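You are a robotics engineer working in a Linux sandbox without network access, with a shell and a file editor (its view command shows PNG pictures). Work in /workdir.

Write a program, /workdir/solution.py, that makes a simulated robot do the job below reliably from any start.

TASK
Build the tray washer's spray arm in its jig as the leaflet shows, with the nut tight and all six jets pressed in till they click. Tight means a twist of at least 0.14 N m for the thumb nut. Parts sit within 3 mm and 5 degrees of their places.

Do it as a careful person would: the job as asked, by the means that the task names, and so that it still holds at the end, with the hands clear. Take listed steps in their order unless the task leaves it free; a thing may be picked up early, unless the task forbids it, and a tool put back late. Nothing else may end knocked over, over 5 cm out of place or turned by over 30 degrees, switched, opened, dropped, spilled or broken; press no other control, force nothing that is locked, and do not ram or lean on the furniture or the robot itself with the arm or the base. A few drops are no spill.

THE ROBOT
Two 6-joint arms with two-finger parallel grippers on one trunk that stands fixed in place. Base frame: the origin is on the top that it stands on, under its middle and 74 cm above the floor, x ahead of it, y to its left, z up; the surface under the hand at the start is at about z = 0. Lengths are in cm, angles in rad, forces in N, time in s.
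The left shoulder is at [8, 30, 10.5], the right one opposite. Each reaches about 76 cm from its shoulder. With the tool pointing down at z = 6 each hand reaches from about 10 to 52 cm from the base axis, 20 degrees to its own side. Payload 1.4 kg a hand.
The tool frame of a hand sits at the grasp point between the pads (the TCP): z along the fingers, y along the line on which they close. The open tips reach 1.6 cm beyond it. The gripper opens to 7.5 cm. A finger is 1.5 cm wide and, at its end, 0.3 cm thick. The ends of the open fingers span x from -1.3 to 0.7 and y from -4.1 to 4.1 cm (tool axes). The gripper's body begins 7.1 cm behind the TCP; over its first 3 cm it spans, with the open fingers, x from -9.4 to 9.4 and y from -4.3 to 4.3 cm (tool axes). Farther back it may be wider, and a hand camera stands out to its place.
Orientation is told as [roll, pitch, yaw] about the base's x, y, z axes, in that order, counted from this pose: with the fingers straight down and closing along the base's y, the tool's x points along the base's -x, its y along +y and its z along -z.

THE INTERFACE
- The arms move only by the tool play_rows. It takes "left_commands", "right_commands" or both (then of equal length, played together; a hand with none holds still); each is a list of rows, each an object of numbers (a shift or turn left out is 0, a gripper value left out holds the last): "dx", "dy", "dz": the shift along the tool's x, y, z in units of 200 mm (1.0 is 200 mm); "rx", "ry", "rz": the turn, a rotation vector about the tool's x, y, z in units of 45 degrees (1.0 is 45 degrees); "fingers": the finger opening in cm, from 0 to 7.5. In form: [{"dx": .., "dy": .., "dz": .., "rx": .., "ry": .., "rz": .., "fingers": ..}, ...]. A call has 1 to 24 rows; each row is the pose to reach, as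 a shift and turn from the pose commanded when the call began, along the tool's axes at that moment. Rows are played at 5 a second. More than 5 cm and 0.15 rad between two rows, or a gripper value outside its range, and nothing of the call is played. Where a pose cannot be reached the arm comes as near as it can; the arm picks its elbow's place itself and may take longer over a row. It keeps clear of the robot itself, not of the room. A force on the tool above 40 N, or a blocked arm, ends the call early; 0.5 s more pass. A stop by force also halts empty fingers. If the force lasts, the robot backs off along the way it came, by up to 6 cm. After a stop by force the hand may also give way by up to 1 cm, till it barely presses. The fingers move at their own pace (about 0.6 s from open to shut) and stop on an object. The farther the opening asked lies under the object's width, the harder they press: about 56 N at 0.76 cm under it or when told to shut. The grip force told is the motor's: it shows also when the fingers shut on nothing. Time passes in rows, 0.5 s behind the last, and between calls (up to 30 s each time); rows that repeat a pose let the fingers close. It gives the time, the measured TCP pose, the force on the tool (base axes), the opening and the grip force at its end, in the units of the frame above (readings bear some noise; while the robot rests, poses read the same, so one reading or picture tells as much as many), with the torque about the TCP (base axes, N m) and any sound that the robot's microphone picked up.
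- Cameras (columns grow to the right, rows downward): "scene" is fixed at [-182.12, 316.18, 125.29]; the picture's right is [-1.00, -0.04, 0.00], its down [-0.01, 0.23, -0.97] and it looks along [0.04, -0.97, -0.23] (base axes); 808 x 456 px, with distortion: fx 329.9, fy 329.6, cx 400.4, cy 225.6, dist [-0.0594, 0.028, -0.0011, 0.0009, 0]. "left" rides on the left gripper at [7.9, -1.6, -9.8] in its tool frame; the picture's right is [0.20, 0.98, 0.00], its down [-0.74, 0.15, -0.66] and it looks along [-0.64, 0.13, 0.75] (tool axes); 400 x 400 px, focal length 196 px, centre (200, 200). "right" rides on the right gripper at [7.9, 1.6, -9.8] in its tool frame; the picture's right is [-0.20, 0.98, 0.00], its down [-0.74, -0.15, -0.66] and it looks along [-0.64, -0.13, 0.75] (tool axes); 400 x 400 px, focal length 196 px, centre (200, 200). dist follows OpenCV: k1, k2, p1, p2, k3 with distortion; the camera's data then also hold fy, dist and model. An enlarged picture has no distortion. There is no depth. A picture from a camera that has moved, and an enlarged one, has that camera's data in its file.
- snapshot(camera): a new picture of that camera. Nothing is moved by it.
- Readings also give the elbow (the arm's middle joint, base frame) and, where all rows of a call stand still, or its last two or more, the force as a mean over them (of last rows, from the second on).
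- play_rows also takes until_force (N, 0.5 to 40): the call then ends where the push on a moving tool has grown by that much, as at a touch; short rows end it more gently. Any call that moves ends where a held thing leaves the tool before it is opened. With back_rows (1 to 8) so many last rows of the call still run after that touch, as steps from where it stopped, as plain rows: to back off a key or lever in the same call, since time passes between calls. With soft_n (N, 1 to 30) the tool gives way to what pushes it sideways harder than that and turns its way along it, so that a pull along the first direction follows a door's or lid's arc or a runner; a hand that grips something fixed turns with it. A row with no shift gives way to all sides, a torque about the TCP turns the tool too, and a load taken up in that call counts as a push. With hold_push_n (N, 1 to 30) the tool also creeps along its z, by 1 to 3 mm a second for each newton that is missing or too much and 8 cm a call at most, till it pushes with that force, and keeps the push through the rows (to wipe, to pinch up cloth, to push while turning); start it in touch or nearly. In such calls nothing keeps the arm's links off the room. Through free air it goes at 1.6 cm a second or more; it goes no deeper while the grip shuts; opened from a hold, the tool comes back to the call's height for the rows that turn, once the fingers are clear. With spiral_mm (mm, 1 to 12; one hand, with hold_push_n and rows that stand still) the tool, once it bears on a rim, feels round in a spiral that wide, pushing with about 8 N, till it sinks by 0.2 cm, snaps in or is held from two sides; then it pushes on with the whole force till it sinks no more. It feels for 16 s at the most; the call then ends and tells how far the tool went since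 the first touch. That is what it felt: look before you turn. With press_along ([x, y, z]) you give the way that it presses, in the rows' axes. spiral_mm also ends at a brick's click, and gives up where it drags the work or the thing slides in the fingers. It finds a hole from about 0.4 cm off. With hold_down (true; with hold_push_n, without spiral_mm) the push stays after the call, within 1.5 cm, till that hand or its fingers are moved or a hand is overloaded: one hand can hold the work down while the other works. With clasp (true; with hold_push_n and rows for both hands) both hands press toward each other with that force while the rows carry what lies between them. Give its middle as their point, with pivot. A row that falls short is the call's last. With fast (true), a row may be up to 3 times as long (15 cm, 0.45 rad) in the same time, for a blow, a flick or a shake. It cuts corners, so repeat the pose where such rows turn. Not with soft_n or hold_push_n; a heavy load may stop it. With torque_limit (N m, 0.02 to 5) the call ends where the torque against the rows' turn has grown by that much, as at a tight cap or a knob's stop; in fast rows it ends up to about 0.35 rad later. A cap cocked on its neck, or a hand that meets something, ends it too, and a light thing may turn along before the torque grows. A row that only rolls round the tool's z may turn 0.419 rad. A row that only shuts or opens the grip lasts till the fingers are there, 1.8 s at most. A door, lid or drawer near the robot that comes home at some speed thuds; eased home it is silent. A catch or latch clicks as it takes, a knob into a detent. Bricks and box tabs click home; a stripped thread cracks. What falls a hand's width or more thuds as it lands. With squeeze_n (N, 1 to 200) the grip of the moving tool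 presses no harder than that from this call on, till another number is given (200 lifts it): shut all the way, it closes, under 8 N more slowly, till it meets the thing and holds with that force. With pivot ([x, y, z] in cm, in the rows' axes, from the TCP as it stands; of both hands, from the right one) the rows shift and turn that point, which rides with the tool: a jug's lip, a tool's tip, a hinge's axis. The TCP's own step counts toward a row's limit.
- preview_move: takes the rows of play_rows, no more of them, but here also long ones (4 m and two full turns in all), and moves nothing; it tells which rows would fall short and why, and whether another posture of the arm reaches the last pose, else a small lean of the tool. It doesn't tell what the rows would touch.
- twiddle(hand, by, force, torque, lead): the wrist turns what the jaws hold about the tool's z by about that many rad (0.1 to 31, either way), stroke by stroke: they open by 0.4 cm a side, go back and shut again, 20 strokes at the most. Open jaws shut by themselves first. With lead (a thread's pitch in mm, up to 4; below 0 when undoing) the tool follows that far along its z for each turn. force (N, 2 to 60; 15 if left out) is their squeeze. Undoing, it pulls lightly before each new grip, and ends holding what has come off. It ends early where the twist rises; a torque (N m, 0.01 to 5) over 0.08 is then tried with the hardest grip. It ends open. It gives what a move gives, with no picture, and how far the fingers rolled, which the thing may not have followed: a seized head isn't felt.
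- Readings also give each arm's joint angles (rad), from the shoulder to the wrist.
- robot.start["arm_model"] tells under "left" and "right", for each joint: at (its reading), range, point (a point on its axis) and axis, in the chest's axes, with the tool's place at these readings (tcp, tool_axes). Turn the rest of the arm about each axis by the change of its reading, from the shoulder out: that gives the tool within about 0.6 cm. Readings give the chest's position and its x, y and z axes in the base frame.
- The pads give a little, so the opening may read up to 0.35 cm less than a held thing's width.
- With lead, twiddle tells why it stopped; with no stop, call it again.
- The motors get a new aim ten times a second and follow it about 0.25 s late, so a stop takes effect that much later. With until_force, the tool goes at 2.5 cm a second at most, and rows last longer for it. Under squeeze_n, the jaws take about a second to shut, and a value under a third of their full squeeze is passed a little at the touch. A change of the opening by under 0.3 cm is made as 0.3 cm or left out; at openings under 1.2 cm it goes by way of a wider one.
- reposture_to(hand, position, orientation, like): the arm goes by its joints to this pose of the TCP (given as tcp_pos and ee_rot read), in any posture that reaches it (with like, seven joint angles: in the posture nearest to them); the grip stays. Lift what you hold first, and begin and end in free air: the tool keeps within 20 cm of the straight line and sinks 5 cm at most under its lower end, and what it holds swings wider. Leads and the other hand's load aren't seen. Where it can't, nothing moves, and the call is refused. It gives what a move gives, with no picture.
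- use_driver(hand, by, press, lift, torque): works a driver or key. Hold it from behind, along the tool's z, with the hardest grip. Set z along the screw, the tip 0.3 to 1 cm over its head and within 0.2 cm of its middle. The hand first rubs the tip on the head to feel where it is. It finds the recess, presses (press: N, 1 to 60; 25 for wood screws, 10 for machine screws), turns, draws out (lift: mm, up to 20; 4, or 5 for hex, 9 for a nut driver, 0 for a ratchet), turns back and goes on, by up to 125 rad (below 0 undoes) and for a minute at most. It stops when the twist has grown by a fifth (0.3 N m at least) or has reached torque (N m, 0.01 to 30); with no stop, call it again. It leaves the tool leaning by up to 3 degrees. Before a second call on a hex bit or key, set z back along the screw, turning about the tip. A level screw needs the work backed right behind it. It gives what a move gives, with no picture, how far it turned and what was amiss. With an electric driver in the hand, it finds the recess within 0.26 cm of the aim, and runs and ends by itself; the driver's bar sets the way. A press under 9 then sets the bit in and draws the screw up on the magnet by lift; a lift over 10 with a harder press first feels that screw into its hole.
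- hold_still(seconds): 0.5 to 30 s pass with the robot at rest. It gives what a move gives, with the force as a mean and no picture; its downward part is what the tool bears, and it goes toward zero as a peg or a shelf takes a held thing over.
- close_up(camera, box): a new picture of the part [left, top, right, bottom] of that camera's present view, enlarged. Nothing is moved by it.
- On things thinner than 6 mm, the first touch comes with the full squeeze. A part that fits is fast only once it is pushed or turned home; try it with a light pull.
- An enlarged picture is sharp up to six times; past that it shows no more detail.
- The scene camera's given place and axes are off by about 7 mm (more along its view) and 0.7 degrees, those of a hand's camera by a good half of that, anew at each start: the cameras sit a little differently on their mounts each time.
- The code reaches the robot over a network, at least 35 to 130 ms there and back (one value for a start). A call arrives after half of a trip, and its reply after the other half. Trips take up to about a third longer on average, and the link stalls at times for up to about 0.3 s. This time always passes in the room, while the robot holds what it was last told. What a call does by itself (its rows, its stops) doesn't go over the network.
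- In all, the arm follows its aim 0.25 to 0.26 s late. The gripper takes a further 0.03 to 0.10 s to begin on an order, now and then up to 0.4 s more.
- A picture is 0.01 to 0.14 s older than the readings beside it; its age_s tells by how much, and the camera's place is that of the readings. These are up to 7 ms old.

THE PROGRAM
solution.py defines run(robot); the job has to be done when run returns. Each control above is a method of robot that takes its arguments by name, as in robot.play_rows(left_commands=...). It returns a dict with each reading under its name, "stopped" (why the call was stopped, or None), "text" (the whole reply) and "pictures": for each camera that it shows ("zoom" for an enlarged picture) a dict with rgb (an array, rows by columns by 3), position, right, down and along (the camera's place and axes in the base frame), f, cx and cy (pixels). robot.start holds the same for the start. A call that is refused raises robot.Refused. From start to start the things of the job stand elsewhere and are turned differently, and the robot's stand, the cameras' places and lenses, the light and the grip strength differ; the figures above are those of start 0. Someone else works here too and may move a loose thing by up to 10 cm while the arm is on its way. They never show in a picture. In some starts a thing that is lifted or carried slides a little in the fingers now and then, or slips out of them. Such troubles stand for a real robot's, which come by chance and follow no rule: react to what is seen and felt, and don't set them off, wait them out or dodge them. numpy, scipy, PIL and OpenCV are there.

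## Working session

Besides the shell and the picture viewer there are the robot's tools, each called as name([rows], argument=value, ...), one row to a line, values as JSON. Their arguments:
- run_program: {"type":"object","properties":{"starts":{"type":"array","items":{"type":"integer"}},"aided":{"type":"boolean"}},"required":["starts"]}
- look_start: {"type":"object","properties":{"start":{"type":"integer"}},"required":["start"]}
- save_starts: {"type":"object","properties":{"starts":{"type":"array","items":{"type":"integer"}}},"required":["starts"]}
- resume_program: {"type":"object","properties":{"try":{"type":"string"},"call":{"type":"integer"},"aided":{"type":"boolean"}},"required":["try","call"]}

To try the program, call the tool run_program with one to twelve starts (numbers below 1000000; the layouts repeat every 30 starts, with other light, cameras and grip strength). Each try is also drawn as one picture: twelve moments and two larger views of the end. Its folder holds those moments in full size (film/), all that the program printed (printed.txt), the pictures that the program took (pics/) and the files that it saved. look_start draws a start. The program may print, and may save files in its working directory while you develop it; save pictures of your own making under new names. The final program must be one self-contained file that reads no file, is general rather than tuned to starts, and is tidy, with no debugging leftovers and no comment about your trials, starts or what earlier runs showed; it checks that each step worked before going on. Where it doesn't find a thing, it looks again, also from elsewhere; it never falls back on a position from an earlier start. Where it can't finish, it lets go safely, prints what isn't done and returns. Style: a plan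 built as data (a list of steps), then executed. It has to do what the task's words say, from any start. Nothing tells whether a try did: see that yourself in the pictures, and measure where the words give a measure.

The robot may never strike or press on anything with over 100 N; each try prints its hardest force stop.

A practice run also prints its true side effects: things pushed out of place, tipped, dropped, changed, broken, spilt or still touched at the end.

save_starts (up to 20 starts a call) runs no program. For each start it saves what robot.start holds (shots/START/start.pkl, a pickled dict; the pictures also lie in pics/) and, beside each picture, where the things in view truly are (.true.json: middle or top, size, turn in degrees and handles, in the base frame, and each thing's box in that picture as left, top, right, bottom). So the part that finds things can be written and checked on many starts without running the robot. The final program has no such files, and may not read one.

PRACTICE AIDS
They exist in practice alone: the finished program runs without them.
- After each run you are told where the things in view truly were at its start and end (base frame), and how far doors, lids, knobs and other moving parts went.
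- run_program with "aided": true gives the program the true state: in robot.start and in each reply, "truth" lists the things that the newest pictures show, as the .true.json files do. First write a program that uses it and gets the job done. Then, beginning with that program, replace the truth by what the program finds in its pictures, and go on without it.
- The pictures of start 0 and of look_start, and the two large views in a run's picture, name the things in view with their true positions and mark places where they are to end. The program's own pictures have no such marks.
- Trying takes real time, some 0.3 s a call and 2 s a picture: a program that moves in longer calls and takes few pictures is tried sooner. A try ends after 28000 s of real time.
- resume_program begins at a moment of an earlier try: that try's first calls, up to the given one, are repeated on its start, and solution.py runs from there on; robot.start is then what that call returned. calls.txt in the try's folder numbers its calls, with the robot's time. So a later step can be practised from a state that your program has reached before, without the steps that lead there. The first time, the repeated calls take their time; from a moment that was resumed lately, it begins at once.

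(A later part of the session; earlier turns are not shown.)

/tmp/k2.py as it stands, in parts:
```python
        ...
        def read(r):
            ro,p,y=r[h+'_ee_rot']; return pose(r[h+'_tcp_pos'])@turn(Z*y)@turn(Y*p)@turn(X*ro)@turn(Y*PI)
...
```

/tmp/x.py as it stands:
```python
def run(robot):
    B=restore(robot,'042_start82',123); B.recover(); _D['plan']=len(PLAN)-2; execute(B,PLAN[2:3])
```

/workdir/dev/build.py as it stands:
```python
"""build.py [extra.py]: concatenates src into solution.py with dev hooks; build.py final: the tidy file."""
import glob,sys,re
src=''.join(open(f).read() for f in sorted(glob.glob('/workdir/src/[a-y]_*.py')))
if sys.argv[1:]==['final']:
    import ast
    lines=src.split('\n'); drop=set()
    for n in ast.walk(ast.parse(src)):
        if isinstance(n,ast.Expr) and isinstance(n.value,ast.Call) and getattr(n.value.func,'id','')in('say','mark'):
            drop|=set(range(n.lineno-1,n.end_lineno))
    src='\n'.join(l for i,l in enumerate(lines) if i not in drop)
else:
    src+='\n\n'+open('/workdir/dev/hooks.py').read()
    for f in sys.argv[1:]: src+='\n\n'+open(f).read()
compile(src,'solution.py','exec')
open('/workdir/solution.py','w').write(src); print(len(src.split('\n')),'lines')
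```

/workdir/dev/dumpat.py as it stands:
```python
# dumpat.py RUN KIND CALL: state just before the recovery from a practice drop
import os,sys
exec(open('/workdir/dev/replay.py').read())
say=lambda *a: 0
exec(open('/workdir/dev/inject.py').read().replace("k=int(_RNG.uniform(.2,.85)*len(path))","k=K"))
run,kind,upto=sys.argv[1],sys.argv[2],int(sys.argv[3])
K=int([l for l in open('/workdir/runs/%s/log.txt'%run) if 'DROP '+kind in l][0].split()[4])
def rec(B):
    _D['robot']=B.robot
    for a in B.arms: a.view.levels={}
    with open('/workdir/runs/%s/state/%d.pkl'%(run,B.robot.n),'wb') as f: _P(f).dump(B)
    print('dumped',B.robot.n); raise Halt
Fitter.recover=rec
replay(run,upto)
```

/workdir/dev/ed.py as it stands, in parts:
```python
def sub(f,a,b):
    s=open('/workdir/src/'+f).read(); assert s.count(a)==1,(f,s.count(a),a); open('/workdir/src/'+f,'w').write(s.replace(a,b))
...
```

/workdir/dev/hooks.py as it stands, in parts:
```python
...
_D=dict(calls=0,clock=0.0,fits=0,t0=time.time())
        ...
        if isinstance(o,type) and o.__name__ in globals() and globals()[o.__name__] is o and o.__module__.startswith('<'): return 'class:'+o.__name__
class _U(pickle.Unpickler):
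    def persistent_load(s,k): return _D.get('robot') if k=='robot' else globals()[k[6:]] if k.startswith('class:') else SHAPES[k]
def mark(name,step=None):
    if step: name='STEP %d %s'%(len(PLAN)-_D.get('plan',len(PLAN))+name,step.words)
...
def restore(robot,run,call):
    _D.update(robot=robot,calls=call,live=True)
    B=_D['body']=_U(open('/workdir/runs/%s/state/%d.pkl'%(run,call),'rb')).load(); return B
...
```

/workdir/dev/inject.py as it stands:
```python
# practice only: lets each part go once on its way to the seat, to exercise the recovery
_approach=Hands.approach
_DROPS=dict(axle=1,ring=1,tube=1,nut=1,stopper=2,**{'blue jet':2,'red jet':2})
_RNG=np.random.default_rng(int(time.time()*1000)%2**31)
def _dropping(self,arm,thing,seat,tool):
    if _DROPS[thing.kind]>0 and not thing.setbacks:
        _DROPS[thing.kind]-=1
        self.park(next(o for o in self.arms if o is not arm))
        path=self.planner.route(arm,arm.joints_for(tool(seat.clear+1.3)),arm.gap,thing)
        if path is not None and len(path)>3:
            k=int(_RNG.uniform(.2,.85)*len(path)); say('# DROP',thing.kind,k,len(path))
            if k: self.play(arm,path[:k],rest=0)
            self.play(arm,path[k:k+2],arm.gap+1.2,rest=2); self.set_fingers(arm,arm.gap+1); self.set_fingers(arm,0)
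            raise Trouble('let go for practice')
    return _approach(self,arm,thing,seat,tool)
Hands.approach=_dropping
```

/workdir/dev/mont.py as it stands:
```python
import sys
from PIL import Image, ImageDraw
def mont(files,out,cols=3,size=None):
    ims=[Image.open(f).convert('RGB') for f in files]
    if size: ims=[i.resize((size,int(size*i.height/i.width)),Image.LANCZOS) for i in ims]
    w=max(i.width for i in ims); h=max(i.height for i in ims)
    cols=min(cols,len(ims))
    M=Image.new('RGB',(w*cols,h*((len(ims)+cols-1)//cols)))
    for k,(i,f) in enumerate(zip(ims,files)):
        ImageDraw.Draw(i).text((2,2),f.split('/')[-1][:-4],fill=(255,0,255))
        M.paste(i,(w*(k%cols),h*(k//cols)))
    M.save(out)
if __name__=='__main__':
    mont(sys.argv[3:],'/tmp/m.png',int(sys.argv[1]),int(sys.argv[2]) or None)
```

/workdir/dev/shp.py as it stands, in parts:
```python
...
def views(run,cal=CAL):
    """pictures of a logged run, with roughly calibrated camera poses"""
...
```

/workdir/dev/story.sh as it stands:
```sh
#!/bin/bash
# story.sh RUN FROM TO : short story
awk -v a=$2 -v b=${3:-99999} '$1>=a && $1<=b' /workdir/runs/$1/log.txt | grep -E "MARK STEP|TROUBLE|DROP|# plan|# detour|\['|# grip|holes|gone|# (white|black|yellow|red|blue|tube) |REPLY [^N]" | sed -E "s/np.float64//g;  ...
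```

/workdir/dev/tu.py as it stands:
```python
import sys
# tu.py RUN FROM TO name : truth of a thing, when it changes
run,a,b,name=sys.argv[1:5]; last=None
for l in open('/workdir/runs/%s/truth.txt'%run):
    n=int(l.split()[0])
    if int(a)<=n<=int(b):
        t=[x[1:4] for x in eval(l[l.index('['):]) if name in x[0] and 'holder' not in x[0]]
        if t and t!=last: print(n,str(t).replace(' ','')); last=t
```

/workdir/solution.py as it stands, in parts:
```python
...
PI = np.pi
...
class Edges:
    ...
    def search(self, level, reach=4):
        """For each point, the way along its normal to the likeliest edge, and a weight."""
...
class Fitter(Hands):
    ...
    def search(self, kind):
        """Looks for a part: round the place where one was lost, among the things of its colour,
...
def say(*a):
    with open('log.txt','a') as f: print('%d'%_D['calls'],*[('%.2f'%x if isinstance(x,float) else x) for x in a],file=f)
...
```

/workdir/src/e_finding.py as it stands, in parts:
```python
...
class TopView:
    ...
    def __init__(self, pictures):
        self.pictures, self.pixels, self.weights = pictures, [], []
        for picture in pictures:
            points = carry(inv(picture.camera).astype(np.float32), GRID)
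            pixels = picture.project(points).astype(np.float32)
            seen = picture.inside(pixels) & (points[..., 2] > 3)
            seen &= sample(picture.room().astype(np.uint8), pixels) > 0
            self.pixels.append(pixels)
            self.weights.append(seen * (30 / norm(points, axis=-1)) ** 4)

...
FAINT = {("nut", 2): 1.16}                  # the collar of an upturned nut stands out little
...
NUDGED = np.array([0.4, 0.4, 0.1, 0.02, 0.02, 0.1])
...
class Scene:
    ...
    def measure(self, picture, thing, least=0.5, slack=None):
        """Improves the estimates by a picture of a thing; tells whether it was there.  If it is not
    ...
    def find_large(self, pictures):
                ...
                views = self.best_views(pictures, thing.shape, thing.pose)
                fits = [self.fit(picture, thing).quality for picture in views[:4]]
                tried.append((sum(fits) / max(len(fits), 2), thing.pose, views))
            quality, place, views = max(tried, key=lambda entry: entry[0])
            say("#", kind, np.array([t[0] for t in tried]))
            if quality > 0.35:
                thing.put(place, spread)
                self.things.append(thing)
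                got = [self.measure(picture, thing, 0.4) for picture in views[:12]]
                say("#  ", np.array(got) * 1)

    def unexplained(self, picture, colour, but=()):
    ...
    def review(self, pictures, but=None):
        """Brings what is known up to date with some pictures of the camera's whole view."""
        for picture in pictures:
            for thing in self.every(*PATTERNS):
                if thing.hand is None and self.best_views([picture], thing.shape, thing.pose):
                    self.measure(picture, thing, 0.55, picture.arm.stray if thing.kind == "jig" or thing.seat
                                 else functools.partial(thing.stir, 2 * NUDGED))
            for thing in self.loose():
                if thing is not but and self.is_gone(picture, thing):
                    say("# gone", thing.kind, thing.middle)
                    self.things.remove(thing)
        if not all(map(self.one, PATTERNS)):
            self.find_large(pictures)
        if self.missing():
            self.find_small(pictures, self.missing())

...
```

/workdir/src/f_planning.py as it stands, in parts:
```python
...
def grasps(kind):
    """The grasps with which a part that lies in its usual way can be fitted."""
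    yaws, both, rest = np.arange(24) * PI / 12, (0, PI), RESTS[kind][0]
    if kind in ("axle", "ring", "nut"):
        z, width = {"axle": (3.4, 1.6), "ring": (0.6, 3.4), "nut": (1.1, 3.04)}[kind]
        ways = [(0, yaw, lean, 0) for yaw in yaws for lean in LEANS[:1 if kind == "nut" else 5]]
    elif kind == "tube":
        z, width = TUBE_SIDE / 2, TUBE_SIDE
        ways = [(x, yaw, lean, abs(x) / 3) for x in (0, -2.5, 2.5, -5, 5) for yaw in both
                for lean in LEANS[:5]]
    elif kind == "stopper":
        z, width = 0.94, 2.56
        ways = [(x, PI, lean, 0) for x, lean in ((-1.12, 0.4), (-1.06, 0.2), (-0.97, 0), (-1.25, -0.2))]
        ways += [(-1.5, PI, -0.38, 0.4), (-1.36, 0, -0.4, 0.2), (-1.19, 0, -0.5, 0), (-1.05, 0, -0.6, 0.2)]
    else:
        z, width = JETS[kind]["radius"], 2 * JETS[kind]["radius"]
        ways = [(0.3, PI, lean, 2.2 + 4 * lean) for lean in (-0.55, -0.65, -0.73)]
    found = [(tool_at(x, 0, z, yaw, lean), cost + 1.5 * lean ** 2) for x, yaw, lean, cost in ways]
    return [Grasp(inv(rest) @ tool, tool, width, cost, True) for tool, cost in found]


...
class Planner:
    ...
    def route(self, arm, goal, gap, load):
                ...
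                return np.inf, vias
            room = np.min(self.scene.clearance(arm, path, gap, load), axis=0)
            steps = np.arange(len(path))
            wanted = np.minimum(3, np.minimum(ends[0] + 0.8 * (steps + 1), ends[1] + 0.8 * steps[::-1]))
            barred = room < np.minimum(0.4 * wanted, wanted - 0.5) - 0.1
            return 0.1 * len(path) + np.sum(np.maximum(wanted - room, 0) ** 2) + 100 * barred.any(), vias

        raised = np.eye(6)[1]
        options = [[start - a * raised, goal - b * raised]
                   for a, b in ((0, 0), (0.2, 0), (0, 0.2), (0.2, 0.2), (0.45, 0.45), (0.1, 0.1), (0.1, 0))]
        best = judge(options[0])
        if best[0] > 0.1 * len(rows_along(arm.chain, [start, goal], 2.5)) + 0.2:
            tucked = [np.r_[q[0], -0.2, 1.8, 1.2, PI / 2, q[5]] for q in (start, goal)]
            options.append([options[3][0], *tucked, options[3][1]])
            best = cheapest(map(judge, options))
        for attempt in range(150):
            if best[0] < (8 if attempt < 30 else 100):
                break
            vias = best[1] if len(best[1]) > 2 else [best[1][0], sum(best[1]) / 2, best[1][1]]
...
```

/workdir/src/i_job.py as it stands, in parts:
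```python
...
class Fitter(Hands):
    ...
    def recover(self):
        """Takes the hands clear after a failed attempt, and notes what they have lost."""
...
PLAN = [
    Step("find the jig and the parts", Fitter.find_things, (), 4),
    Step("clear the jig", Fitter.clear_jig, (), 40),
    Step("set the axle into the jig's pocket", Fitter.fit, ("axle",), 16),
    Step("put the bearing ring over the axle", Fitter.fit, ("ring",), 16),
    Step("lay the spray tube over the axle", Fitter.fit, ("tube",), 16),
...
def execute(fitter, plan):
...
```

resume_program(try="042_start82", call=123, aided=true)

```text
start 82: the program crashed; ended at 167 s after 0 calls; force stops 0; side effects: none; picture: runs/043_start82/film.png
truly, at the start (base frame, cm): brass axle middle [10.6, -6.7, 3.4], turned 78.0 degrees; bearing ring middle [38.3, -10.6, 0.6], turned 83.0 degrees; spray tube middle [16.1, 1.9, 1.3], turned -91.0 degrees; end stopper middle [35.2, 15.8, 1.0], turned -141.0 degrees; red jet middle [39.7, 25.8, 1.1], turned 49.0 degrees; red jet middle [38.3, 32.0, 1.1], turned -111.0 degrees; jet holder middle [22.5, 35.0, 1.2], turned -90.0 degrees; leaflet middle [55.4, 8.7, 13.3], turned -89.0 degrees
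truly, at the end (base frame, cm): spray tube middle [15.7, 1.9, 1.3], turned -92.0 degrees; end stopper middle [35.2, 15.8, 1.0], turned -141.0 degrees; end stopper middle [15.5, -35.8, 1.0], turned -37.0 degrees; red jet middle [39.7, 25.8, 1.1], turned 49.0 degrees; red jet middle [38.3, 32.0, 1.1], turned -111.0 degrees; leaflet middle [55.4, 8.7, 13.3], turned -89.0 degrees; jet holder middle [22.5, 35.0, 1.2], turned -90.0 degrees
Traceback (most recent call last):
  File "solution.py", line 2610, in run
    B=restore(robot,'042_start82',123); B.recover(); _D['plan']=len(PLAN)-2; execute(B,PLAN[2:3])
  File "solution.py", line 2596, in restore
    B=_D['body']=_U(open('/workdir/runs/%s/state/%d.pkl'%(run,call),'rb')).load(); return B
                 ~~~~~~~~~~~~~~~~~~~~~~~~~~~~~~~~~~~~~~~~~~~~~~~~~~~~~~~~~~~~~~^^
```

```bash
cd /workdir && python - <<'E'
s=open('dev/hooks.py').read()
s=s.replace("class _U(pickle.Unpickler):\n","class _U(pickle.Unpickler):\n    def find_class(s,m,n): return globals()[n] if m=='__main__' else pickle.Unpickler.find_class(s,m,n)\n")
open('dev/hooks.py','w').write(s)
E
python dev/build.py /tmp/x.py
```

```text
2612 lines
```

resume_program(try="042_start82", call=123, aided=true)

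```text
start 82: the program ran to its end; ended at 294 s after 93 calls; force stops 0; side effects: none; picture: runs/044_start82/film.png
truly, at the start (base frame, cm): brass axle middle [10.6, -6.7, 3.4], turned 78.0 degrees; bearing ring middle [38.3, -10.6, 0.6], turned 83.0 degrees; spray tube middle [16.1, 1.9, 1.3], turned -91.0 degrees; end stopper middle [35.2, 15.8, 1.0], turned -141.0 degrees; red jet middle [39.7, 25.8, 1.1], turned 49.0 degrees; red jet middle [38.3, 32.0, 1.1], turned -111.0 degrees; jet holder middle [22.5, 35.0, 1.2], turned -90.0 degrees; leaflet middle [55.4, 8.7, 13.3], turned -89.0 degrees
truly, at the end (base frame, cm): brass axle middle [27.5, 4.0, 4.6], turned 180.0 degrees; bearing ring middle [38.3, -10.6, 0.6], turned 83.0 degrees; spray tube middle [15.6, 1.8, 1.3], turned -92.0 degrees; end stopper middle [35.2, 15.8, 1.0], turned -141.0 degrees; end stopper middle [15.5, -35.8, 1.0], turned -37.0 degrees; thumb nut middle [40.6, 2.4, 0.8], turned 167.0 degrees; blue jet middle [20.2, 2.3, 0.9], turned 147.0 degrees; jet holder middle [22.5, 35.0, 1.2], turned -90.0 degrees; leaflet middle [55.4, 8.7, 13.3], turned -89.0 degrees
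The spray arm is built.
```

```bash
cd /workdir && cat > /tmp/x.py <<'E'
def run(robot):
    B=restore(robot,'042_start81',793); B.recover(); _D['plan']=len(PLAN)-5; execute(B,PLAN[5:7])
E
python dev/build.py /tmp/x.py
```

```text
2612 lines
```

resume_program(try="042_start81", call=793, aided=true)

```text
start 81: the program ran to its end; ended at 1352 s after 297 calls; force stops 0; side effects: none; picture: runs/045_start81/film.png
truly, at the start (base frame, cm): bearing ring middle [42.2, -32.7, 0.6], turned -94.0 degrees; spray tube middle [21.4, -24.4, 1.3], turned -84.0 degrees; blue jet middle [34.5, 12.0, 1.0], turned 129.0 degrees; blue jet middle [34.6, -27.3, 2.2], turned -77.0 degrees; red jet middle [51.9, 16.8, 1.1], turned -98.0 degrees; leaflet middle [59.4, -18.1, 13.3], turned -82.0 degrees; jet holder middle [27.5, 10.0, 1.2], turned -90.0 degrees
truly, at the end (base frame, cm): brass axle middle [32.5, -21.0, 4.6], turned -2.0 degrees; bearing ring middle [32.4, -21.0, 3.2], turned 141.0 degrees; spray tube middle [32.5, -21.0, 5.1], turned 90.0 degrees; thumb nut middle [32.5, -21.0, 7.3], turned -55.0 degrees; blue jet middle [34.5, 12.0, 1.0], turned 129.0 degrees; blue jet middle [44.1, -40.5, 1.0], turned -31.0 degrees; red jet middle [51.9, 16.8, 1.1], turned -98.0 degrees; red jet middle [40.6, 0.7, 1.1], turned -45.0 degrees; leaflet middle [59.4, -18.1, 13.3], turned -82.0 degrees; jet holder middle [27.5, 10.0, 1.2], turned -90.0 degrees
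The spray arm is built.
```

```bash
cd /workdir && python dev/tu.py 045_start81 1000 2000 "thumb nut" | tail -1; bash dev/story.sh 045_start81 0 | cut -c1-90 | head -24; cat > dev/lint.py <<'E'
import ast,sys,re,collections
s=open('/workdir/solution.py').read(); t=ast.parse(s)
for i,l in enumerate(s.split('\n'),1):
    if len(l)>106 or l!=l.rstrip(): print('long/space',i,len(l))
loads=collections.Counter(n.id for n in ast.walk(t) if isinstance(n,ast.Name) and isinstance(n.ctx,ast.Load))
attrs=collections.Counter(n.attr for n in ast.walk(t) if isinstance(n,ast.Attribute) and isinstance(n.ctx,ast.Load))
for f in ast.walk(t):
    if isinstance(f,ast.FunctionDef):
        st={n.id for n in ast.walk(f) if isinstance(n,ast.Name) and isinstance(n.ctx,ast.Store)}|{a.arg for a in f.args.args}
        ld={n.id for n in ast.walk(f) if isinstance(n,ast.Name) and isinstance(n.ctx,ast.Load)}
        u=[x for x in st-ld if x not in('_','self','cls')]
        if u: print('unused in',f.name,f.lineno,u)
        if not loads[f.name] and not attrs[f.name] and not f.name.startswith('__'): print('unused function',f.name)
for n in t.body:
    for x in ast.walk(n) if isinstance(n,ast.Assign) else ():
        if isinstance(x,ast.Name) and isinstance(x.ctx,ast.Store) and not loads[x.id]: print('unused global',x.id)
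for n in ast.walk(t):
    if isinstance(n,ast.Attribute) and isinstance(n.ctx,ast.Store) and not attrs[n.attr]: print('unused attr',n.attr,n.lineno)
print([l.strip() for l in s.split('\n') if re.search(r'\b(say|mark|open|truth|trial|practice|debug)\b',l)])
E
python dev/build.py final; python dev/lint.py
```

```text
1088 [[[32.5,-21.0,7.3],-55.0,0]]
793 MARK STEP 5 put the thumb nut on
795 ['nut2 0.84 0', 'nut0 0.63 0', 'nut1 0.52 29', 'nut1 0.50 210']
795 black [45.2 -52.8 1. ] 0.79 nut 0.84
798 ['nut2 0.79 0', 'nut0 0.69 0', 'nut1 0.38 224', 'nut1 0.32 180']
801 ['nut2 0.74 0', 'nut0 0.65 0', 'nut1 0.36 150', 'nut1 0.30 195']
801 plan nut 2 [45.39 -53.15 0.8 ] home 0.01 direct inf
801 detour 3.07 ('right', ([44., -52.]), (1.04), (3.04))
817 grip nut 2.89 3.04 [-0.13 -0.66 0.14 0.03 -0.01 0.01]
845 ['nut1 0.71 285', 'nut1 0.44 119', 'nut1 0.22 75', 'nut2 0.17 0']
849 ['nut1 0.63 285', 'nut1 0.49 105', 'nut2 0.21 0', 'nut1 0.19 150']
849 plan nut 1 [43.64 -51.85 1.52] home 0.01 direct inf
849 detour inf None
849 detour 3.18 ('right', ([44., -52.]), (0.42), (1.6))
863 grip nut 1.55 1.60 [-0.03 0.03 -0.04 -0. -0. 0. ]
889 ['nut1 0.62 180', 'nut1 0.51 0', 'nut2 0.38 0', 'nut1 0.34 315']
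892 ['nut1 0.82 180', 'nut1 0.51 0', 'nut2 0.51 0', 'nut0 0.36 0']
892 plan nut 1 [44.23 -49.58 1.52] home 0.01 direct inf
892 detour 2.77 ('right', ([44. , -49.2]), (0.74), (3.04))
905 grip nut 2.77 3.04 [0.19 -0.02 0.18 -0. 0.01 0. ]
933 ['nut0 0.67 0', 'nut2 0.48 0', 'nut1 0.32 255', 'nut1 0.31 75']
936 ['nut0 0.76 0', 'nut2 0.53 0', 'nut1 0.34 90', 'nut1 0.34 224']
936 plan nut 0 [43.92 -49.94 0.8 ] home 0.01 direct 0.01
946 grip nut 2.81 3.04 [-0.09 -0.01 -0.04 0.01 -0. 0. ]
971 MARK STEP 6 tighten the thumb nut
2513 lines
long/space 1346 109
long/space 1426 107
long/space 1760 108
unused in find_large 1113 ['got']
unused attr pictures 914
[]
```

```bash
cd /workdir && sed -n '1346p;1426p;1760p' solution.py; cat > /tmp/e9.py <<'E'
exec(open('/workdir/dev/ed.py').read())
sub('e_finding.py','''                got = [self.measure(picture, thing, 0.4) for picture in views[:12]]
                say("#  ", np.array(got) * 1)
''','''                for picture in views[:12]:
                    self.measure(picture, thing, 0.4)
''')
sub('e_finding.py','''        self.pictures, self.pixels, self.weights = pictures, [], []''','''        self.pixels, self.weights = [], []''')
sub('e_finding.py','''                    self.measure(picture, thing, 0.55, picture.arm.stray if thing.kind == "jig" or thing.seat
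                                 else functools.partial(thing.stir, 2 * NUDGED))
''','''                    fixed = thing.kind == "jig" or thing.seat
                    slack = picture.arm.stray if fixed else functools.partial(thing.stir, 2 * NUDGED)
                    self.measure(picture, thing, 0.55, slack)
''')
sub('f_planning.py','''        ways += [(-1.5, PI, -0.38, 0.4), (-1.36, 0, -0.4, 0.2), (-1.19, 0, -0.5, 0), (-1.05, 0, -0.6, 0.2)]
''','''        ways += [(-1.5, PI, -0.38, 0.4), (-1.36, 0, -0.4, 0.2), (-1.19, 0, -0.5, 0),
                 (-1.05, 0, -0.6, 0.2)]
''')
sub('f_planning.py','''        options = [[start - a * raised, goal - b * raised]
                   for a, b in ((0, 0), (0.2, 0), (0, 0.2), (0.2, 0.2), (0.45, 0.45), (0.1, 0.1), (0.1, 0))]
''','''        lifts = ((0, 0), (0.2, 0), (0, 0.2), (0.2, 0.2), (0.45, 0.45), (0.1, 0.1), (0.1, 0))
        options = [[start - a * raised, goal - b * raised] for a, b in lifts]
''')
E
python /tmp/e9.py && python dev/build.py final && python dev/lint.py; grep -n "#" solution.py | grep -v "# ---" | cut -c1-150; grep -n "top\.pictures\|self\.pictures" solution.py
```

```text
                    self.measure(picture, thing, 0.55, picture.arm.stray if thing.kind == "jig" or thing.seat
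        ways += [(-1.5, PI, -0.38, 0.4), (-1.36, 0, -0.4, 0.2), (-1.19, 0, -0.5, 0), (-1.05, 0, -0.6, 0.2)]
                   for a, b in ((0, 0), (0.2, 0), (0, 0.2), (0.2, 0.2), (0.45, 0.45), (0.1, 0.1), (0.1, 0))]
2516 lines
[]
16:# Poses (4 x 4 matrices) and shapes
114:    PLAIN, RIM, LIP, SUNK = range(4)    # sorts of edge; the last two bound the dark in a hole
195:# The things of the job and the gripper
198:LYING = turn(Y * PI / 2)            # takes a body about z to one about x
203:JET_HEIGHT = 1.8                    # from a jet's shoulder to its top
204:PLUG, HEAD = 3.3, 1.5               # lengths of a stopper's two parts
205:TIP = 1.35                          # the fingers' ends on the tool's z
206:PAD = np.array([-0.05, 0, TIP - 0.55])          # the point of the pads that a grasp aims with
250:# Sections of a finger: way back from its end, x of both edges, y of the pad at both, thickness.
283:SITE = Shape([block(43, 8.6, -1, 9)], step=4.0)     # the room that the work in the jig takes
301:                   step=4.0),       # round a foot: the robot does not let a hand in there
305:FITTED = {"axle": axle_shape(1.4)}  # shapes of which less shows once they are in their seat
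308:HUES = ("red", "blue", "yellow")    # the colours that stand out against everything
310:ROUND = ("ring", "nut", *JETS)      # the same at any turn about their z
319:# The ways in which a thing can lie: first the usual one, then those that a fall may leave it in.
345:# Kinematics and estimation
363:    STIFFNESS = np.array([8000, 8000, 8000, 1000, 1000, 1000])      # of the motors, in N cm / rad
545:    PLAY = 0.0023                   # how far the base joint may trail its motor
546:    DRIFT = np.array([0.002, 0.003, 0.003, 0.003, 0.003, 0.003])    # errors that vary with posture
553:        self.way_out = None         # a free posture to go back to while the hand is close to things
611:# Pictures, and fitting shapes to their edges
870:# Finding things in the pictures of a survey
972:TABLE_TINT = (-0.29, 0.03)                  # log red and log blue to green, where grey has none
973:FAINT = {("nut", 2): 1.16}                  # the collar of an upturned nut stands out little
974:BERTH = {"leaflet": 0.5, "pole": 0.3}       # extra room to keep from things
975:APART = 17                                  # the robot keeps a wrist so far from the other arm's axis
977:# Spreads along and about x, y and z: of a first sighting, and of what may happen to a thing unseen.
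1008:        self.table, self.fallen = None, set()       # fallen: the kinds that may lie in any way
1385:# Grasps, seats, and the choice among them
1389:LIFT = 3.5                                      # the straight way down to a grasp and up from it
1391:LEANS = (0, -0.2, 0.2, -0.4, 0.4, -0.6, 0.6, -0.75)     # above 0 the camera is lifted
1393:# tool is the tool's pose in the thing's frame, laid its pose in the frame of a spot on the table
1394:# when it lays the thing down there.  A square grasp turns the thing into line with the pads.
1791:# Moving and looking
1798:# Poses of the survey: reach, bearing (inward from the arm's foot), height, lean of the tool.
1975:# Handling the parts
1978:FULL_GRIP = 200                     # lifts the limit on the squeeze
1979:EMPTY = 0.5                         # an opening at which the fingers hold nothing
1980:# The push that tells a hole from its rim, and the hardest push of each try at a firm fit.  The red
1981:# jets' holes lie beyond the jig's rests, where a hard push would tip the tube.
1985:FLEX = 0.04                         # how far the readings run ahead of the pads, per newton
1986:TWIST = 0.33                        # the nut's 0.14 N m, the wrist's friction, and a reserve
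2320:# The job
```

```bash
cd /workdir && rm -rf src_v9 && cp -r src src_v9 && cp solution.py dev/final_v9.py
```

```text
(no output)
```

run_program(starts=[86,87,88,89,90,91,92,93,94,95,96,97])

```text
start 86: the program ran to its end; ended at 1261 s after 997 calls; force stops 0; side effects: none; picture: runs/046_start86/film.png
truly, at the start (base frame, cm): brass axle middle [48.0, -28.1, 3.4], turned -37.0 degrees; bearing ring middle [41.0, -16.4, 0.6], turned -19.0 degrees; spray tube middle [21.6, -6.8, 1.3], turned -92.0 degrees; end stopper middle [40.3, 20.0, 1.0], turned 169.0 degrees; end stopper middle [37.3, -23.0, 1.0], turned 14.0 degrees; thumb nut middle [39.9, -37.2, 0.8], turned 151.0 degrees; blue jet middle [39.6, 12.6, 1.0], turned -62.0 degrees; jet holder middle [27.5, 30.0, 1.2], turned -90.0 degrees; leaflet middle [57.3, 0.9, 13.3], turned -90.0 degrees
truly, at the end (base frame, cm): spray tube middle [32.4, -0.9, 5.1], turned -90.0 degrees; end stopper middle [32.5, 16.3, 5.1], turned 90.0 degrees; end stopper middle [32.4, -18.1, 5.1], turned -90.0 degrees; red jet middle [32.5, 15.3, 6.4], turned -155.0 degrees; red jet middle [32.4, -17.1, 6.5], turned -116.0 degrees; jet holder middle [27.5, 30.0, 1.2], turned -90.0 degrees
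The spray arm is built.

start 87: the program ran to its end; ended at 1231 s after 971 calls; force stops 0; side effects: none; picture: runs/046_start87/film.png
truly, at the start (base frame, cm): spray tube middle [22.0, 9.0, 1.3], turned -90.0 degrees; end stopper middle [40.1, 45.2, 1.0], turned -163.0 degrees; blue jet middle [41.8, 39.7, 1.0], turned 117.0 degrees; red jet middle [39.8, 29.0, 1.1], turned -140.0 degrees; jet holder middle [27.5, 40.0, 1.2], turned -90.0 degrees; leaflet middle [59.2, 14.3, 13.3], turned -83.0 degrees
truly, at the end (base frame, cm): brass axle middle [32.5, 9.0, 4.6], turned 180.0 degrees; bearing ring middle [32.4, 9.0, 3.2], turned 171.0 degrees; spray tube middle [32.5, 9.1, 5.1], turned -90.0 degrees; end stopper middle [32.6, -8.1, 5.1], turned -90.0 degrees; thumb nut middle [32.5, 9.0, 7.3], turned 45.0 degrees; blue jet middle [32.5, 3.6, 6.9], turned 158.0 degrees; blue jet middle [32.5, -1.4, 6.9], turned 151.0 degrees; red jet middle [32.6, -7.1, 6.4], turned -179.0 degrees; jet holder middle [27.5, 40.0, 1.2], turned -90.0 degrees
The spray arm is built.

start 88: the program ran to its end; ended at 1494 s after 1139 calls; force stops 0; side effects: none; picture: runs/046_start88/film.png
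truly, at the start (base frame, cm): bearing ring middle [40.3, -34.4, 0.6], turned -50.0 degrees; spray tube middle [38.8, -11.8, 1.3], turned 86.0 degrees; end stopper middle [44.5, 30.2, 1.0], turned -66.0 degrees; blue jet middle [30.4, 33.3, 1.0], turned -121.0 degrees; red jet middle [37.6, 30.4, 1.1], turned -84.0 degrees; jet holder middle [27.5, 20.0, 1.2], turned -90.0 degrees; leaflet middle [54.1, -8.6, 13.3], turned -94.0 degrees
truly, at the end (base frame, cm): spray tube middle [32.5, -10.9, 5.1], turned 90.0 degrees; end stopper middle [32.5, -28.1, 5.1], turned -90.0 degrees; red jet middle [32.5, -27.1, 6.4], turned -93.0 degrees; jet holder middle [27.5, 20.0, 1.2], turned -90.0 degrees
The spray arm is built.

start 89: the program ran to its end; ended at 1286 s after 1003 calls; force stops 0; side effects: none; picture: runs/046_start89/film.png
truly, at the start (base frame, cm): brass axle middle [36.8, -40.5, 3.4], turned -108.0 degrees; bearing ring middle [19.4, -59.8, 0.6], turned 6.0 degrees; spray tube middle [24.5, -19.3, 1.3], turned -96.0 degrees; end stopper middle [52.3, 6.6, 1.0], turned -151.0 degrees; thumb nut middle [7.0, -53.0, 0.8], turned 160.0 degrees; blue jet middle [16.9, -14.2, 1.0], turned -141.0 degrees; blue jet middle [35.9, -9.0, 2.2], turned 167.0 degrees; blue jet middle [36.3, -4.6, 1.0], turned 64.0 degrees; blue jet middle [19.8, 13.4, 1.0], turned 18.0 degrees; red jet middle [14.4, -6.8, 1.1], turned 50.0 degrees; red jet middle [13.3, 17.9, 1.1], turned -119.0 degrees; leaflet middle [58.6, -20.3, 13.3], turned -103.0 degrees; jet holder middle [27.5, 10.0, 1.2], turned -90.0 degrees
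truly, at the end (base frame, cm): brass axle middle [32.5, -21.0, 4.6], turned -90.0 degrees; bearing ring middle [32.5, -21.0, 3.2], turned 115.0 degrees; spray tube middle [32.5, -21.0, 5.1], turned 90.0 degrees; end stopper middle [32.5, -3.8, 5.1], turned 90.0 degrees; end stopper middle [32.5, -38.2, 5.1], turned -90.0 degrees; thumb nut middle [32.5, -21.0, 7.3], turned -116.0 degrees; blue jet middle [32.5, -26.5, 6.9], turned 67.0 degrees; blue jet middle [32.5, -15.5, 6.9], turned 143.0 degrees; blue jet middle [32.5, -10.5, 6.9], turned 179.0 degrees; blue jet middle [32.5, -31.5, 6.9], turned -149.0 degrees; red jet middle [32.5, -37.2, 6.5], turned -130.0 degrees; red jet middle [32.5, -4.8, 6.4], turned 69.0 degrees; jet holder middle [27.5, 10.0, 1.2], turned -90.0 degrees
The spray arm is built.

start 90: the program ran to its end; ended at 2645 s after 2245 calls; force stops 0; side effects: none; picture: runs/046_start90/film.png
truly, at the start (base frame, cm): spray tube middle [11.8, 1.8, 1.3], turned 87.0 degrees; end stopper middle [51.2, 44.3, 1.0], turned 132.0 degrees; end stopper middle [38.3, -16.0, 1.0], turned 174.0 degrees; thumb nut middle [44.9, -27.0, 0.8], turned 40.0 degrees; blue jet middle [38.9, 29.6, 1.0], turned -179.0 degrees; blue jet middle [35.2, 45.2, 1.0], turned -163.0 degrees; blue jet middle [34.9, 39.1, 1.0], turned -56.0 degrees; red jet middle [45.9, 37.0, 1.1], turned -100.0 degrees; jet holder middle [27.5, 40.0, 1.2], turned -90.0 degrees; leaflet middle [59.7, -0.3, 13.3], turned -91.0 degrees
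truly, at the end (base frame, cm): spray tube middle [32.5, 8.9, 5.1], turned 90.0 degrees; end stopper middle [32.6, 27.6, 5.2], turned 90.0 degrees; red jet middle [32.2, 26.9, 7.5], turned -134.0 degrees; jet holder middle [27.5, 40.0, 1.2], turned -90.0 degrees
Stopped, as the red jet is not where it seemed to be. Not done: press a red jet in; take the hands clear

start 91: the program ran to its end; ended at 1425 s after 1096 calls; force stops 0; side effects: none; picture: runs/046_start91/film.png
truly, at the start (base frame, cm): brass axle middle [26.3, -36.0, 3.4], turned 103.0 degrees; bearing ring middle [17.6, -25.4, 0.6], turned -156.0 degrees; spray tube middle [36.2, -17.4, 1.3], turned 90.0 degrees; end stopper middle [17.7, -7.7, 1.0], turned 43.0 degrees; end stopper middle [33.8, -43.6, 1.0], turned -4.0 degrees; thumb nut middle [22.2, -59.4, 0.8], turned -93.0 degrees; blue jet middle [28.9, 23.0, 1.0], turned -89.0 degrees; blue jet middle [9.9, -7.8, 1.0], turned 103.0 degrees; blue jet middle [11.4, -3.1, 1.0], turned 104.0 degrees; blue jet middle [39.7, 14.4, 1.0], turned 19.0 degrees; red jet middle [41.9, 8.4, 1.1], turned -107.0 degrees; red jet middle [0.9, 10.7, 1.1], turned 42.0 degrees; jet holder middle [22.5, 15.0, 1.2], turned -90.0 degrees; leaflet middle [55.9, -10.0, 13.3], turned -93.0 degrees
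truly, at the end (base frame, cm): brass axle middle [27.5, -16.0, 4.6], turned 180.0 degrees; bearing ring middle [27.5, -16.0, 3.2], turned 159.0 degrees; spray tube middle [27.5, -16.0, 5.1], turned 90.0 degrees; end stopper middle [27.6, -33.2, 5.1], turned -90.0 degrees; end stopper middle [27.4, 1.2, 5.1], turned 90.0 degrees; thumb nut middle [27.5, -16.0, 7.3], turned -155.0 degrees; blue jet middle [27.5, -21.5, 6.9], turned 142.0 degrees; blue jet middle [27.4, -5.5, 6.9], turned 78.0 degrees; blue jet middle [27.5, -10.5, 6.9], turned -167.0 degrees; blue jet middle [27.5, -26.5, 6.9], turned -98.0 degrees; red jet middle [27.4, 0.2, 6.5], turned 67.0 degrees; red jet middle [27.6, -32.2, 6.5], turned -140.0 degrees; jet holder middle [22.5, 15.0, 1.2], turned -90.0 degrees
The spray arm is built.

start 92: the program ran to its end; ended at 1378 s after 1057 calls; force stops 0; side effects: none; picture: runs/046_start92/film.png
truly, at the start (base frame, cm): bearing ring middle [36.5, -14.9, 0.6], turned 74.0 degrees; spray tube middle [24.4, 1.6, 1.3], turned -83.0 degrees; end stopper middle [35.3, -21.3, 1.0], turned -50.0 degrees; blue jet middle [31.8, 23.5, 1.0], turned -159.0 degrees; blue jet middle [36.3, 34.7, 1.0], turned 101.0 degrees; blue jet middle [37.9, 41.7, 1.0], turned 126.0 degrees; jet holder middle [27.5, 35.0, 1.2], turned -90.0 degrees; leaflet middle [55.2, 12.5, 13.3], turned -89.0 degrees
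truly, at the end (base frame, cm): brass axle middle [32.5, 4.0, 4.6], turned -90.0 degrees; spray tube middle [32.5, 4.0, 5.1], turned -90.0 degrees; end stopper middle [32.5, 21.3, 5.1], turned 90.0 degrees; thumb nut middle [32.5, 4.0, 7.3], turned 91.0 degrees; blue jet middle [32.5, 14.6, 6.9], turned -152.0 degrees; blue jet middle [32.5, -1.5, 6.9], turned -158.0 degrees; blue jet middle [32.5, -6.4, 6.9], turned -165.0 degrees; blue jet middle [32.5, 9.5, 6.9], turned 172.0 degrees; red jet middle [32.5, 20.3, 6.5], turned -111.0 degrees; jet holder middle [27.5, 35.0, 1.2], turned -90.0 degrees
The spray arm is built.

start 93: the program ran to its end; ended at 1723 s after 1209 calls; force stops 0; side effects: none; picture: runs/046_start93/film.png
truly, at the start (base frame, cm): spray tube middle [20.4, 23.7, 1.3], turned -149.0 degrees; end stopper middle [72.1, 27.6, 1.0], turned 78.0 degrees; blue jet middle [40.4, 42.7, 1.0], turned 30.0 degrees; blue jet middle [61.5, 33.4, 1.0], turned -97.0 degrees; blue jet middle [43.5, 20.6, 2.2], turned -99.0 degrees; blue jet middle [66.7, 23.4, 1.0], turned -4.0 degrees; red jet middle [42.9, 36.9, 1.1], turned 63.0 degrees; jet holder middle [54.8, 37.1, 1.2], turned -135.0 degrees; leaflet middle [60.1, -7.4, 13.3], turned -135.0 degrees
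truly, at the end (base frame, cm): spray tube middle [36.5, 11.7, 5.1], turned 45.0 degrees; end stopper middle [24.3, -0.5, 5.1], turned -135.0 degrees; end stopper middle [12.7, 6.5, 1.0], turned -150.0 degrees; jet holder middle [54.8, 37.1, 1.2], turned -135.0 degrees
Stopped, as row 1 steps farther than a row can; nothing moved. Not done: push an end stopper in; press a blue jet in; press a blue jet in; press a blue jet in; press a blue jet in; press a red jet in; press a red jet in; take the hands clear

start 94: the program ran to its end; ended at 1348 s after 1083 calls; force stops 0; side effects: none; picture: runs/046_start94/film.png
truly, at the start (base frame, cm): brass axle middle [41.1, -35.1, 3.4], turned -12.0 degrees; spray tube middle [18.9, -50.1, 1.3], turned -1.0 degrees; end stopper middle [42.3, -20.7, 1.0], turned 114.0 degrees; leaflet middle [61.1, -15.7, 13.3], turned -95.0 degrees; jet holder middle [19.7, 9.6, 1.2], turned -90.0 degrees
truly, at the end (base frame, cm): brass axle middle [32.5, -21.0, 4.6], turned 0.0 degrees; bearing ring middle [32.5, -21.0, 3.2], turned -53.0 degrees; spray tube middle [32.5, -21.1, 5.1], turned 90.0 degrees; end stopper middle [32.6, -3.9, 5.1], turned 90.0 degrees; end stopper middle [32.4, -38.3, 5.1], turned -90.0 degrees; thumb nut middle [32.5, -21.0, 7.3], turned 28.0 degrees; blue jet middle [32.5, -15.6, 6.9], turned 169.0 degrees; blue jet middle [32.5, -10.6, 6.9], turned -134.0 degrees; blue jet middle [32.5, -26.6, 6.9], turned 169.0 degrees; red jet middle [32.6, -4.9, 6.4], turned -166.0 degrees; red jet middle [32.4, -37.3, 6.5], turned -130.0 degrees; jet holder middle [19.7, 9.6, 1.2], turned -90.0 degrees
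The spray arm is built.

start 95: the program ran to its end; ended at 1314 s after 1065 calls; force stops 0; side effects: none; picture: runs/046_start95/film.png
truly, at the start (base frame, cm): brass axle middle [37.3, -28.2, 3.4], turned 92.0 degrees; spray tube middle [20.9, -7.3, 1.3], turned -93.0 degrees; end stopper middle [41.4, -17.0, 1.0], turned 18.0 degrees; blue jet middle [45.0, 28.5, 1.0], turned 132.0 degrees; red jet middle [39.8, 27.3, 1.1], turned -110.0 degrees; jet holder middle [27.5, 25.0, 1.2], turned -90.0 degrees; leaflet middle [58.7, -6.5, 13.3], turned -99.0 degrees
truly, at the end (base frame, cm): spray tube middle [32.5, -6.0, 5.1], turned -90.0 degrees; end stopper middle [32.5, -23.3, 5.1], turned -90.0 degrees; red jet middle [32.6, -22.3, 6.4], turned -165.0 degrees; jet holder middle [27.5, 25.0, 1.2], turned -90.0 degrees
The spray arm is built.

start 96: the program ran to its end; ended at 1416 s after 1119 calls; force stops 0; side effects: none; picture: runs/046_start96/film.png
truly, at the start (base frame, cm): bearing ring middle [45.4, -44.2, 0.6], turned 113.0 degrees; spray tube middle [23.2, -22.8, 1.3], turned -71.0 degrees; end stopper middle [51.8, 29.1, 1.0], turned -17.0 degrees; thumb nut middle [41.4, -28.3, 0.8], turned 26.0 degrees; blue jet middle [34.1, -15.2, 2.1], turned -132.0 degrees; red jet middle [45.6, -8.5, 1.1], turned -79.0 degrees; red jet middle [37.7, 20.6, 1.1], turned 177.0 degrees; jet holder middle [27.5, 20.0, 1.2], turned -90.0 degrees; leaflet middle [61.2, -11.2, 13.3], turned -86.0 degrees
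truly, at the end (base frame, cm): spray tube middle [32.5, -10.9, 5.1], turned 90.0 degrees; end stopper middle [32.6, -28.2, 5.1], turned -90.0 degrees; red jet middle [32.6, -27.1, 6.4], turned -126.0 degrees; red jet middle [32.5, 5.3, 6.4], turned -179.0 degrees; jet holder middle [27.5, 20.0, 1.2], turned -90.0 degrees
The spray arm is built.

start 97: the program ran to its end; ended at 1337 s after 1045 calls; force stops 0; side effects: none; picture: runs/046_start97/film.png
truly, at the start (base frame, cm): bearing ring middle [40.4, -42.9, 0.6], turned -9.0 degrees; spray tube middle [21.7, -8.4, 1.3], turned -90.0 degrees; end stopper middle [10.2, -0.2, 1.0], turned 110.0 degrees; end stopper middle [48.6, -35.5, 1.0], turned 52.0 degrees; thumb nut middle [12.8, -19.3, 0.8], turned -100.0 degrees; blue jet middle [35.0, 37.1, 1.0], turned -170.0 degrees; blue jet middle [43.1, -6.0, 1.0], turned -147.0 degrees; blue jet middle [46.5, 20.4, 1.0], turned 148.0 degrees; blue jet middle [40.0, 7.1, 1.0], turned 171.0 degrees; red jet middle [38.0, 24.2, 1.1], turned 135.0 degrees; red jet middle [53.7, 19.0, 1.1], turned -141.0 degrees; jet holder middle [27.5, 25.0, 1.2], turned -90.0 degrees; leaflet middle [53.9, -8.5, 13.3], turned -88.0 degrees
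truly, at the end (base frame, cm): brass axle middle [32.5, -6.0, 4.6], turned 90.0 degrees; bearing ring middle [32.5, -6.0, 3.2], turned 10.0 degrees; spray tube middle [32.5, -6.0, 5.1], turned -90.0 degrees; end stopper middle [32.6, -23.2, 5.1], turned -89.0 degrees; end stopper middle [32.4, 11.3, 5.1], turned 90.0 degrees; thumb nut middle [32.5, -6.0, 7.3], turned 21.0 degrees; blue jet middle [32.5, -11.4, 6.9], turned -172.0 degrees; blue jet middle [32.4, 4.5, 6.9], turned 99.0 degrees; blue jet middle [32.5, -16.4, 6.9], turned -179.0 degrees; blue jet middle [32.5, -0.5, 6.9], turned -165.0 degrees; red jet middle [32.4, 10.2, 6.5], turned 83.0 degrees; red jet middle [32.6, -22.2, 6.4], turned -123.0 degrees; jet holder middle [27.5, 25.0, 1.2], turned -90.0 degrees
The spray arm is built.
```

```bash
cd /workdir; ls runs/046_start93; wc -l runs/046_start93/calls.txt; tail -50 runs/046_start93/calls.txt | cut -c1-220; cat runs/046_start90/printed.txt
```

```text
calls.txt
film
film.png
pics
printed.txt
solution.py
1207 runs/046_start93/calls.txt
1158 1653.1 s play_rows
1159 1654.0 s play_rows
1160 1655.0 s play_rows
1161 1656.0 s play_rows
1162 1656.9 s play_rows
1163 1658.0 s play_rows
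1164 1659.0 s play_rows
1165 1659.9 s play_rows
1166 1660.9 s play_rows
1167 1661.8 s play_rows
1168 1662.8 s play_rows
1169 1664.1 s play_rows
1170 1665.5 s play_rows
1171 1669.0 s play_rows
1172 1669.1 s snapshot
1173 1669.2 s close_up
1174 1674.9 s play_rows
1175 1674.9 s snapshot
1176 1675.0 s close_up
1177 1682.6 s play_rows
1178 1684.6 s play_rows
1179 1684.6 s close_up
1180 1686.2 s play_rows
1181 1686.3 s close_up
1182 1688.0 s play_rows
1183 1688.0 s close_up
1184 1689.9 s play_rows
1185 1691.3 s play_rows
1186 1696.3 s play_rows
1187 1697.9 s play_rows
1188 1698.8 s play_rows
1189 1699.8 s play_rows
1190 1700.7 s play_rows
1191 1701.7 s play_rows
1192 1702.7 s play_rows
1193 1703.6 s play_rows
1194 1704.6 s play_rows
1195 1705.5 s play_rows
1196 1706.5 s play_rows
1197 1707.5 s play_rows
1198 1708.4 s play_rows
1199 1709.4 s play_rows
1200 1710.3 s play_rows
1201 1711.3 s play_rows
1202 1712.2 s play_rows
1203 1713.2 s play_rows
1204 1714.6 s play_rows
1205 1715.9 s play_rows
1206 1721.0 s play_rows
1207 1723.3 s play_rows
Stopped, as the red jet is not where it seemed to be. Not done: press a red jet in; take the hands clear
```

```bash
cd /workdir && ls runs/046_start90/pics/*.png | wc -l; cat > dev/pp2.py <<'E'
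import sys,glob,os
# pp2.py RUN : call number -> picture file, from calls.txt
d='/workdir/runs/%s/'%sys.argv[1]
files=sorted((f for f in glob.glob(d+'pics/*.png') if not os.path.basename(f).startswith('000')),key=lambda f:int(os.path.basename(f).split('_')[0]))
a,b=int(sys.argv[2]),int(sys.argv[3]); step=int(sys.argv[4]) if len(sys.argv)>4 else 1
out=[]
for l in open(d+'calls.txt'):
    w=l.split()
    if w[0].isdigit() and w[3] in('snapshot','close_up'):
        f=files.pop(0)
        if a<=int(w[0])<=b: out.append(f)
print(' '.join(out[::step]))
E
head -3 runs/046_start93/calls.txt; python dev/mont.py 8 190 $(python dev/pp2.py 046_start93 560 1207 5 | tr ' ' '\n' | head -48)
```

```text
355
1 1.9 s play_rows
2 3.4 s play_rows
3 4.6 s play_rows
```

View /tmp/m.png

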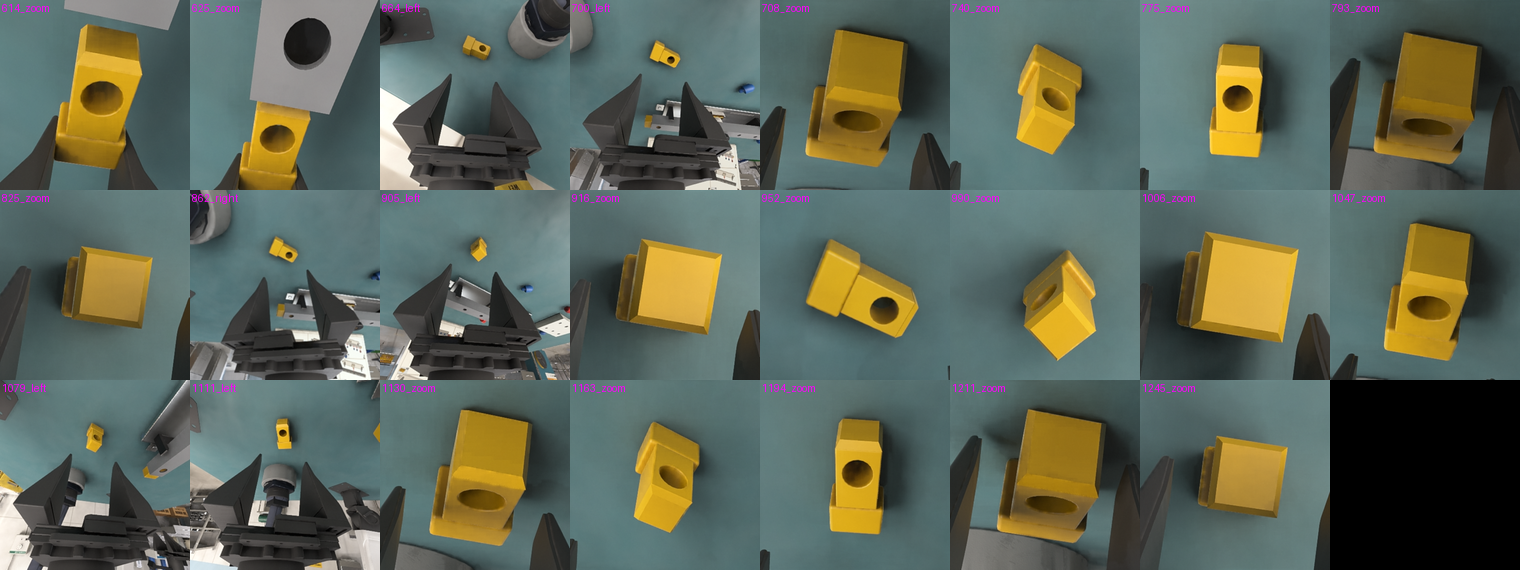

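```bash
cd /workdir
python dev/build.py; python dev/mont.py 8 190 $(python dev/pp2.py 046_start90 540 1000 2 | tr ' ' '\n' | head -40)
```

```text
2610 lines
```

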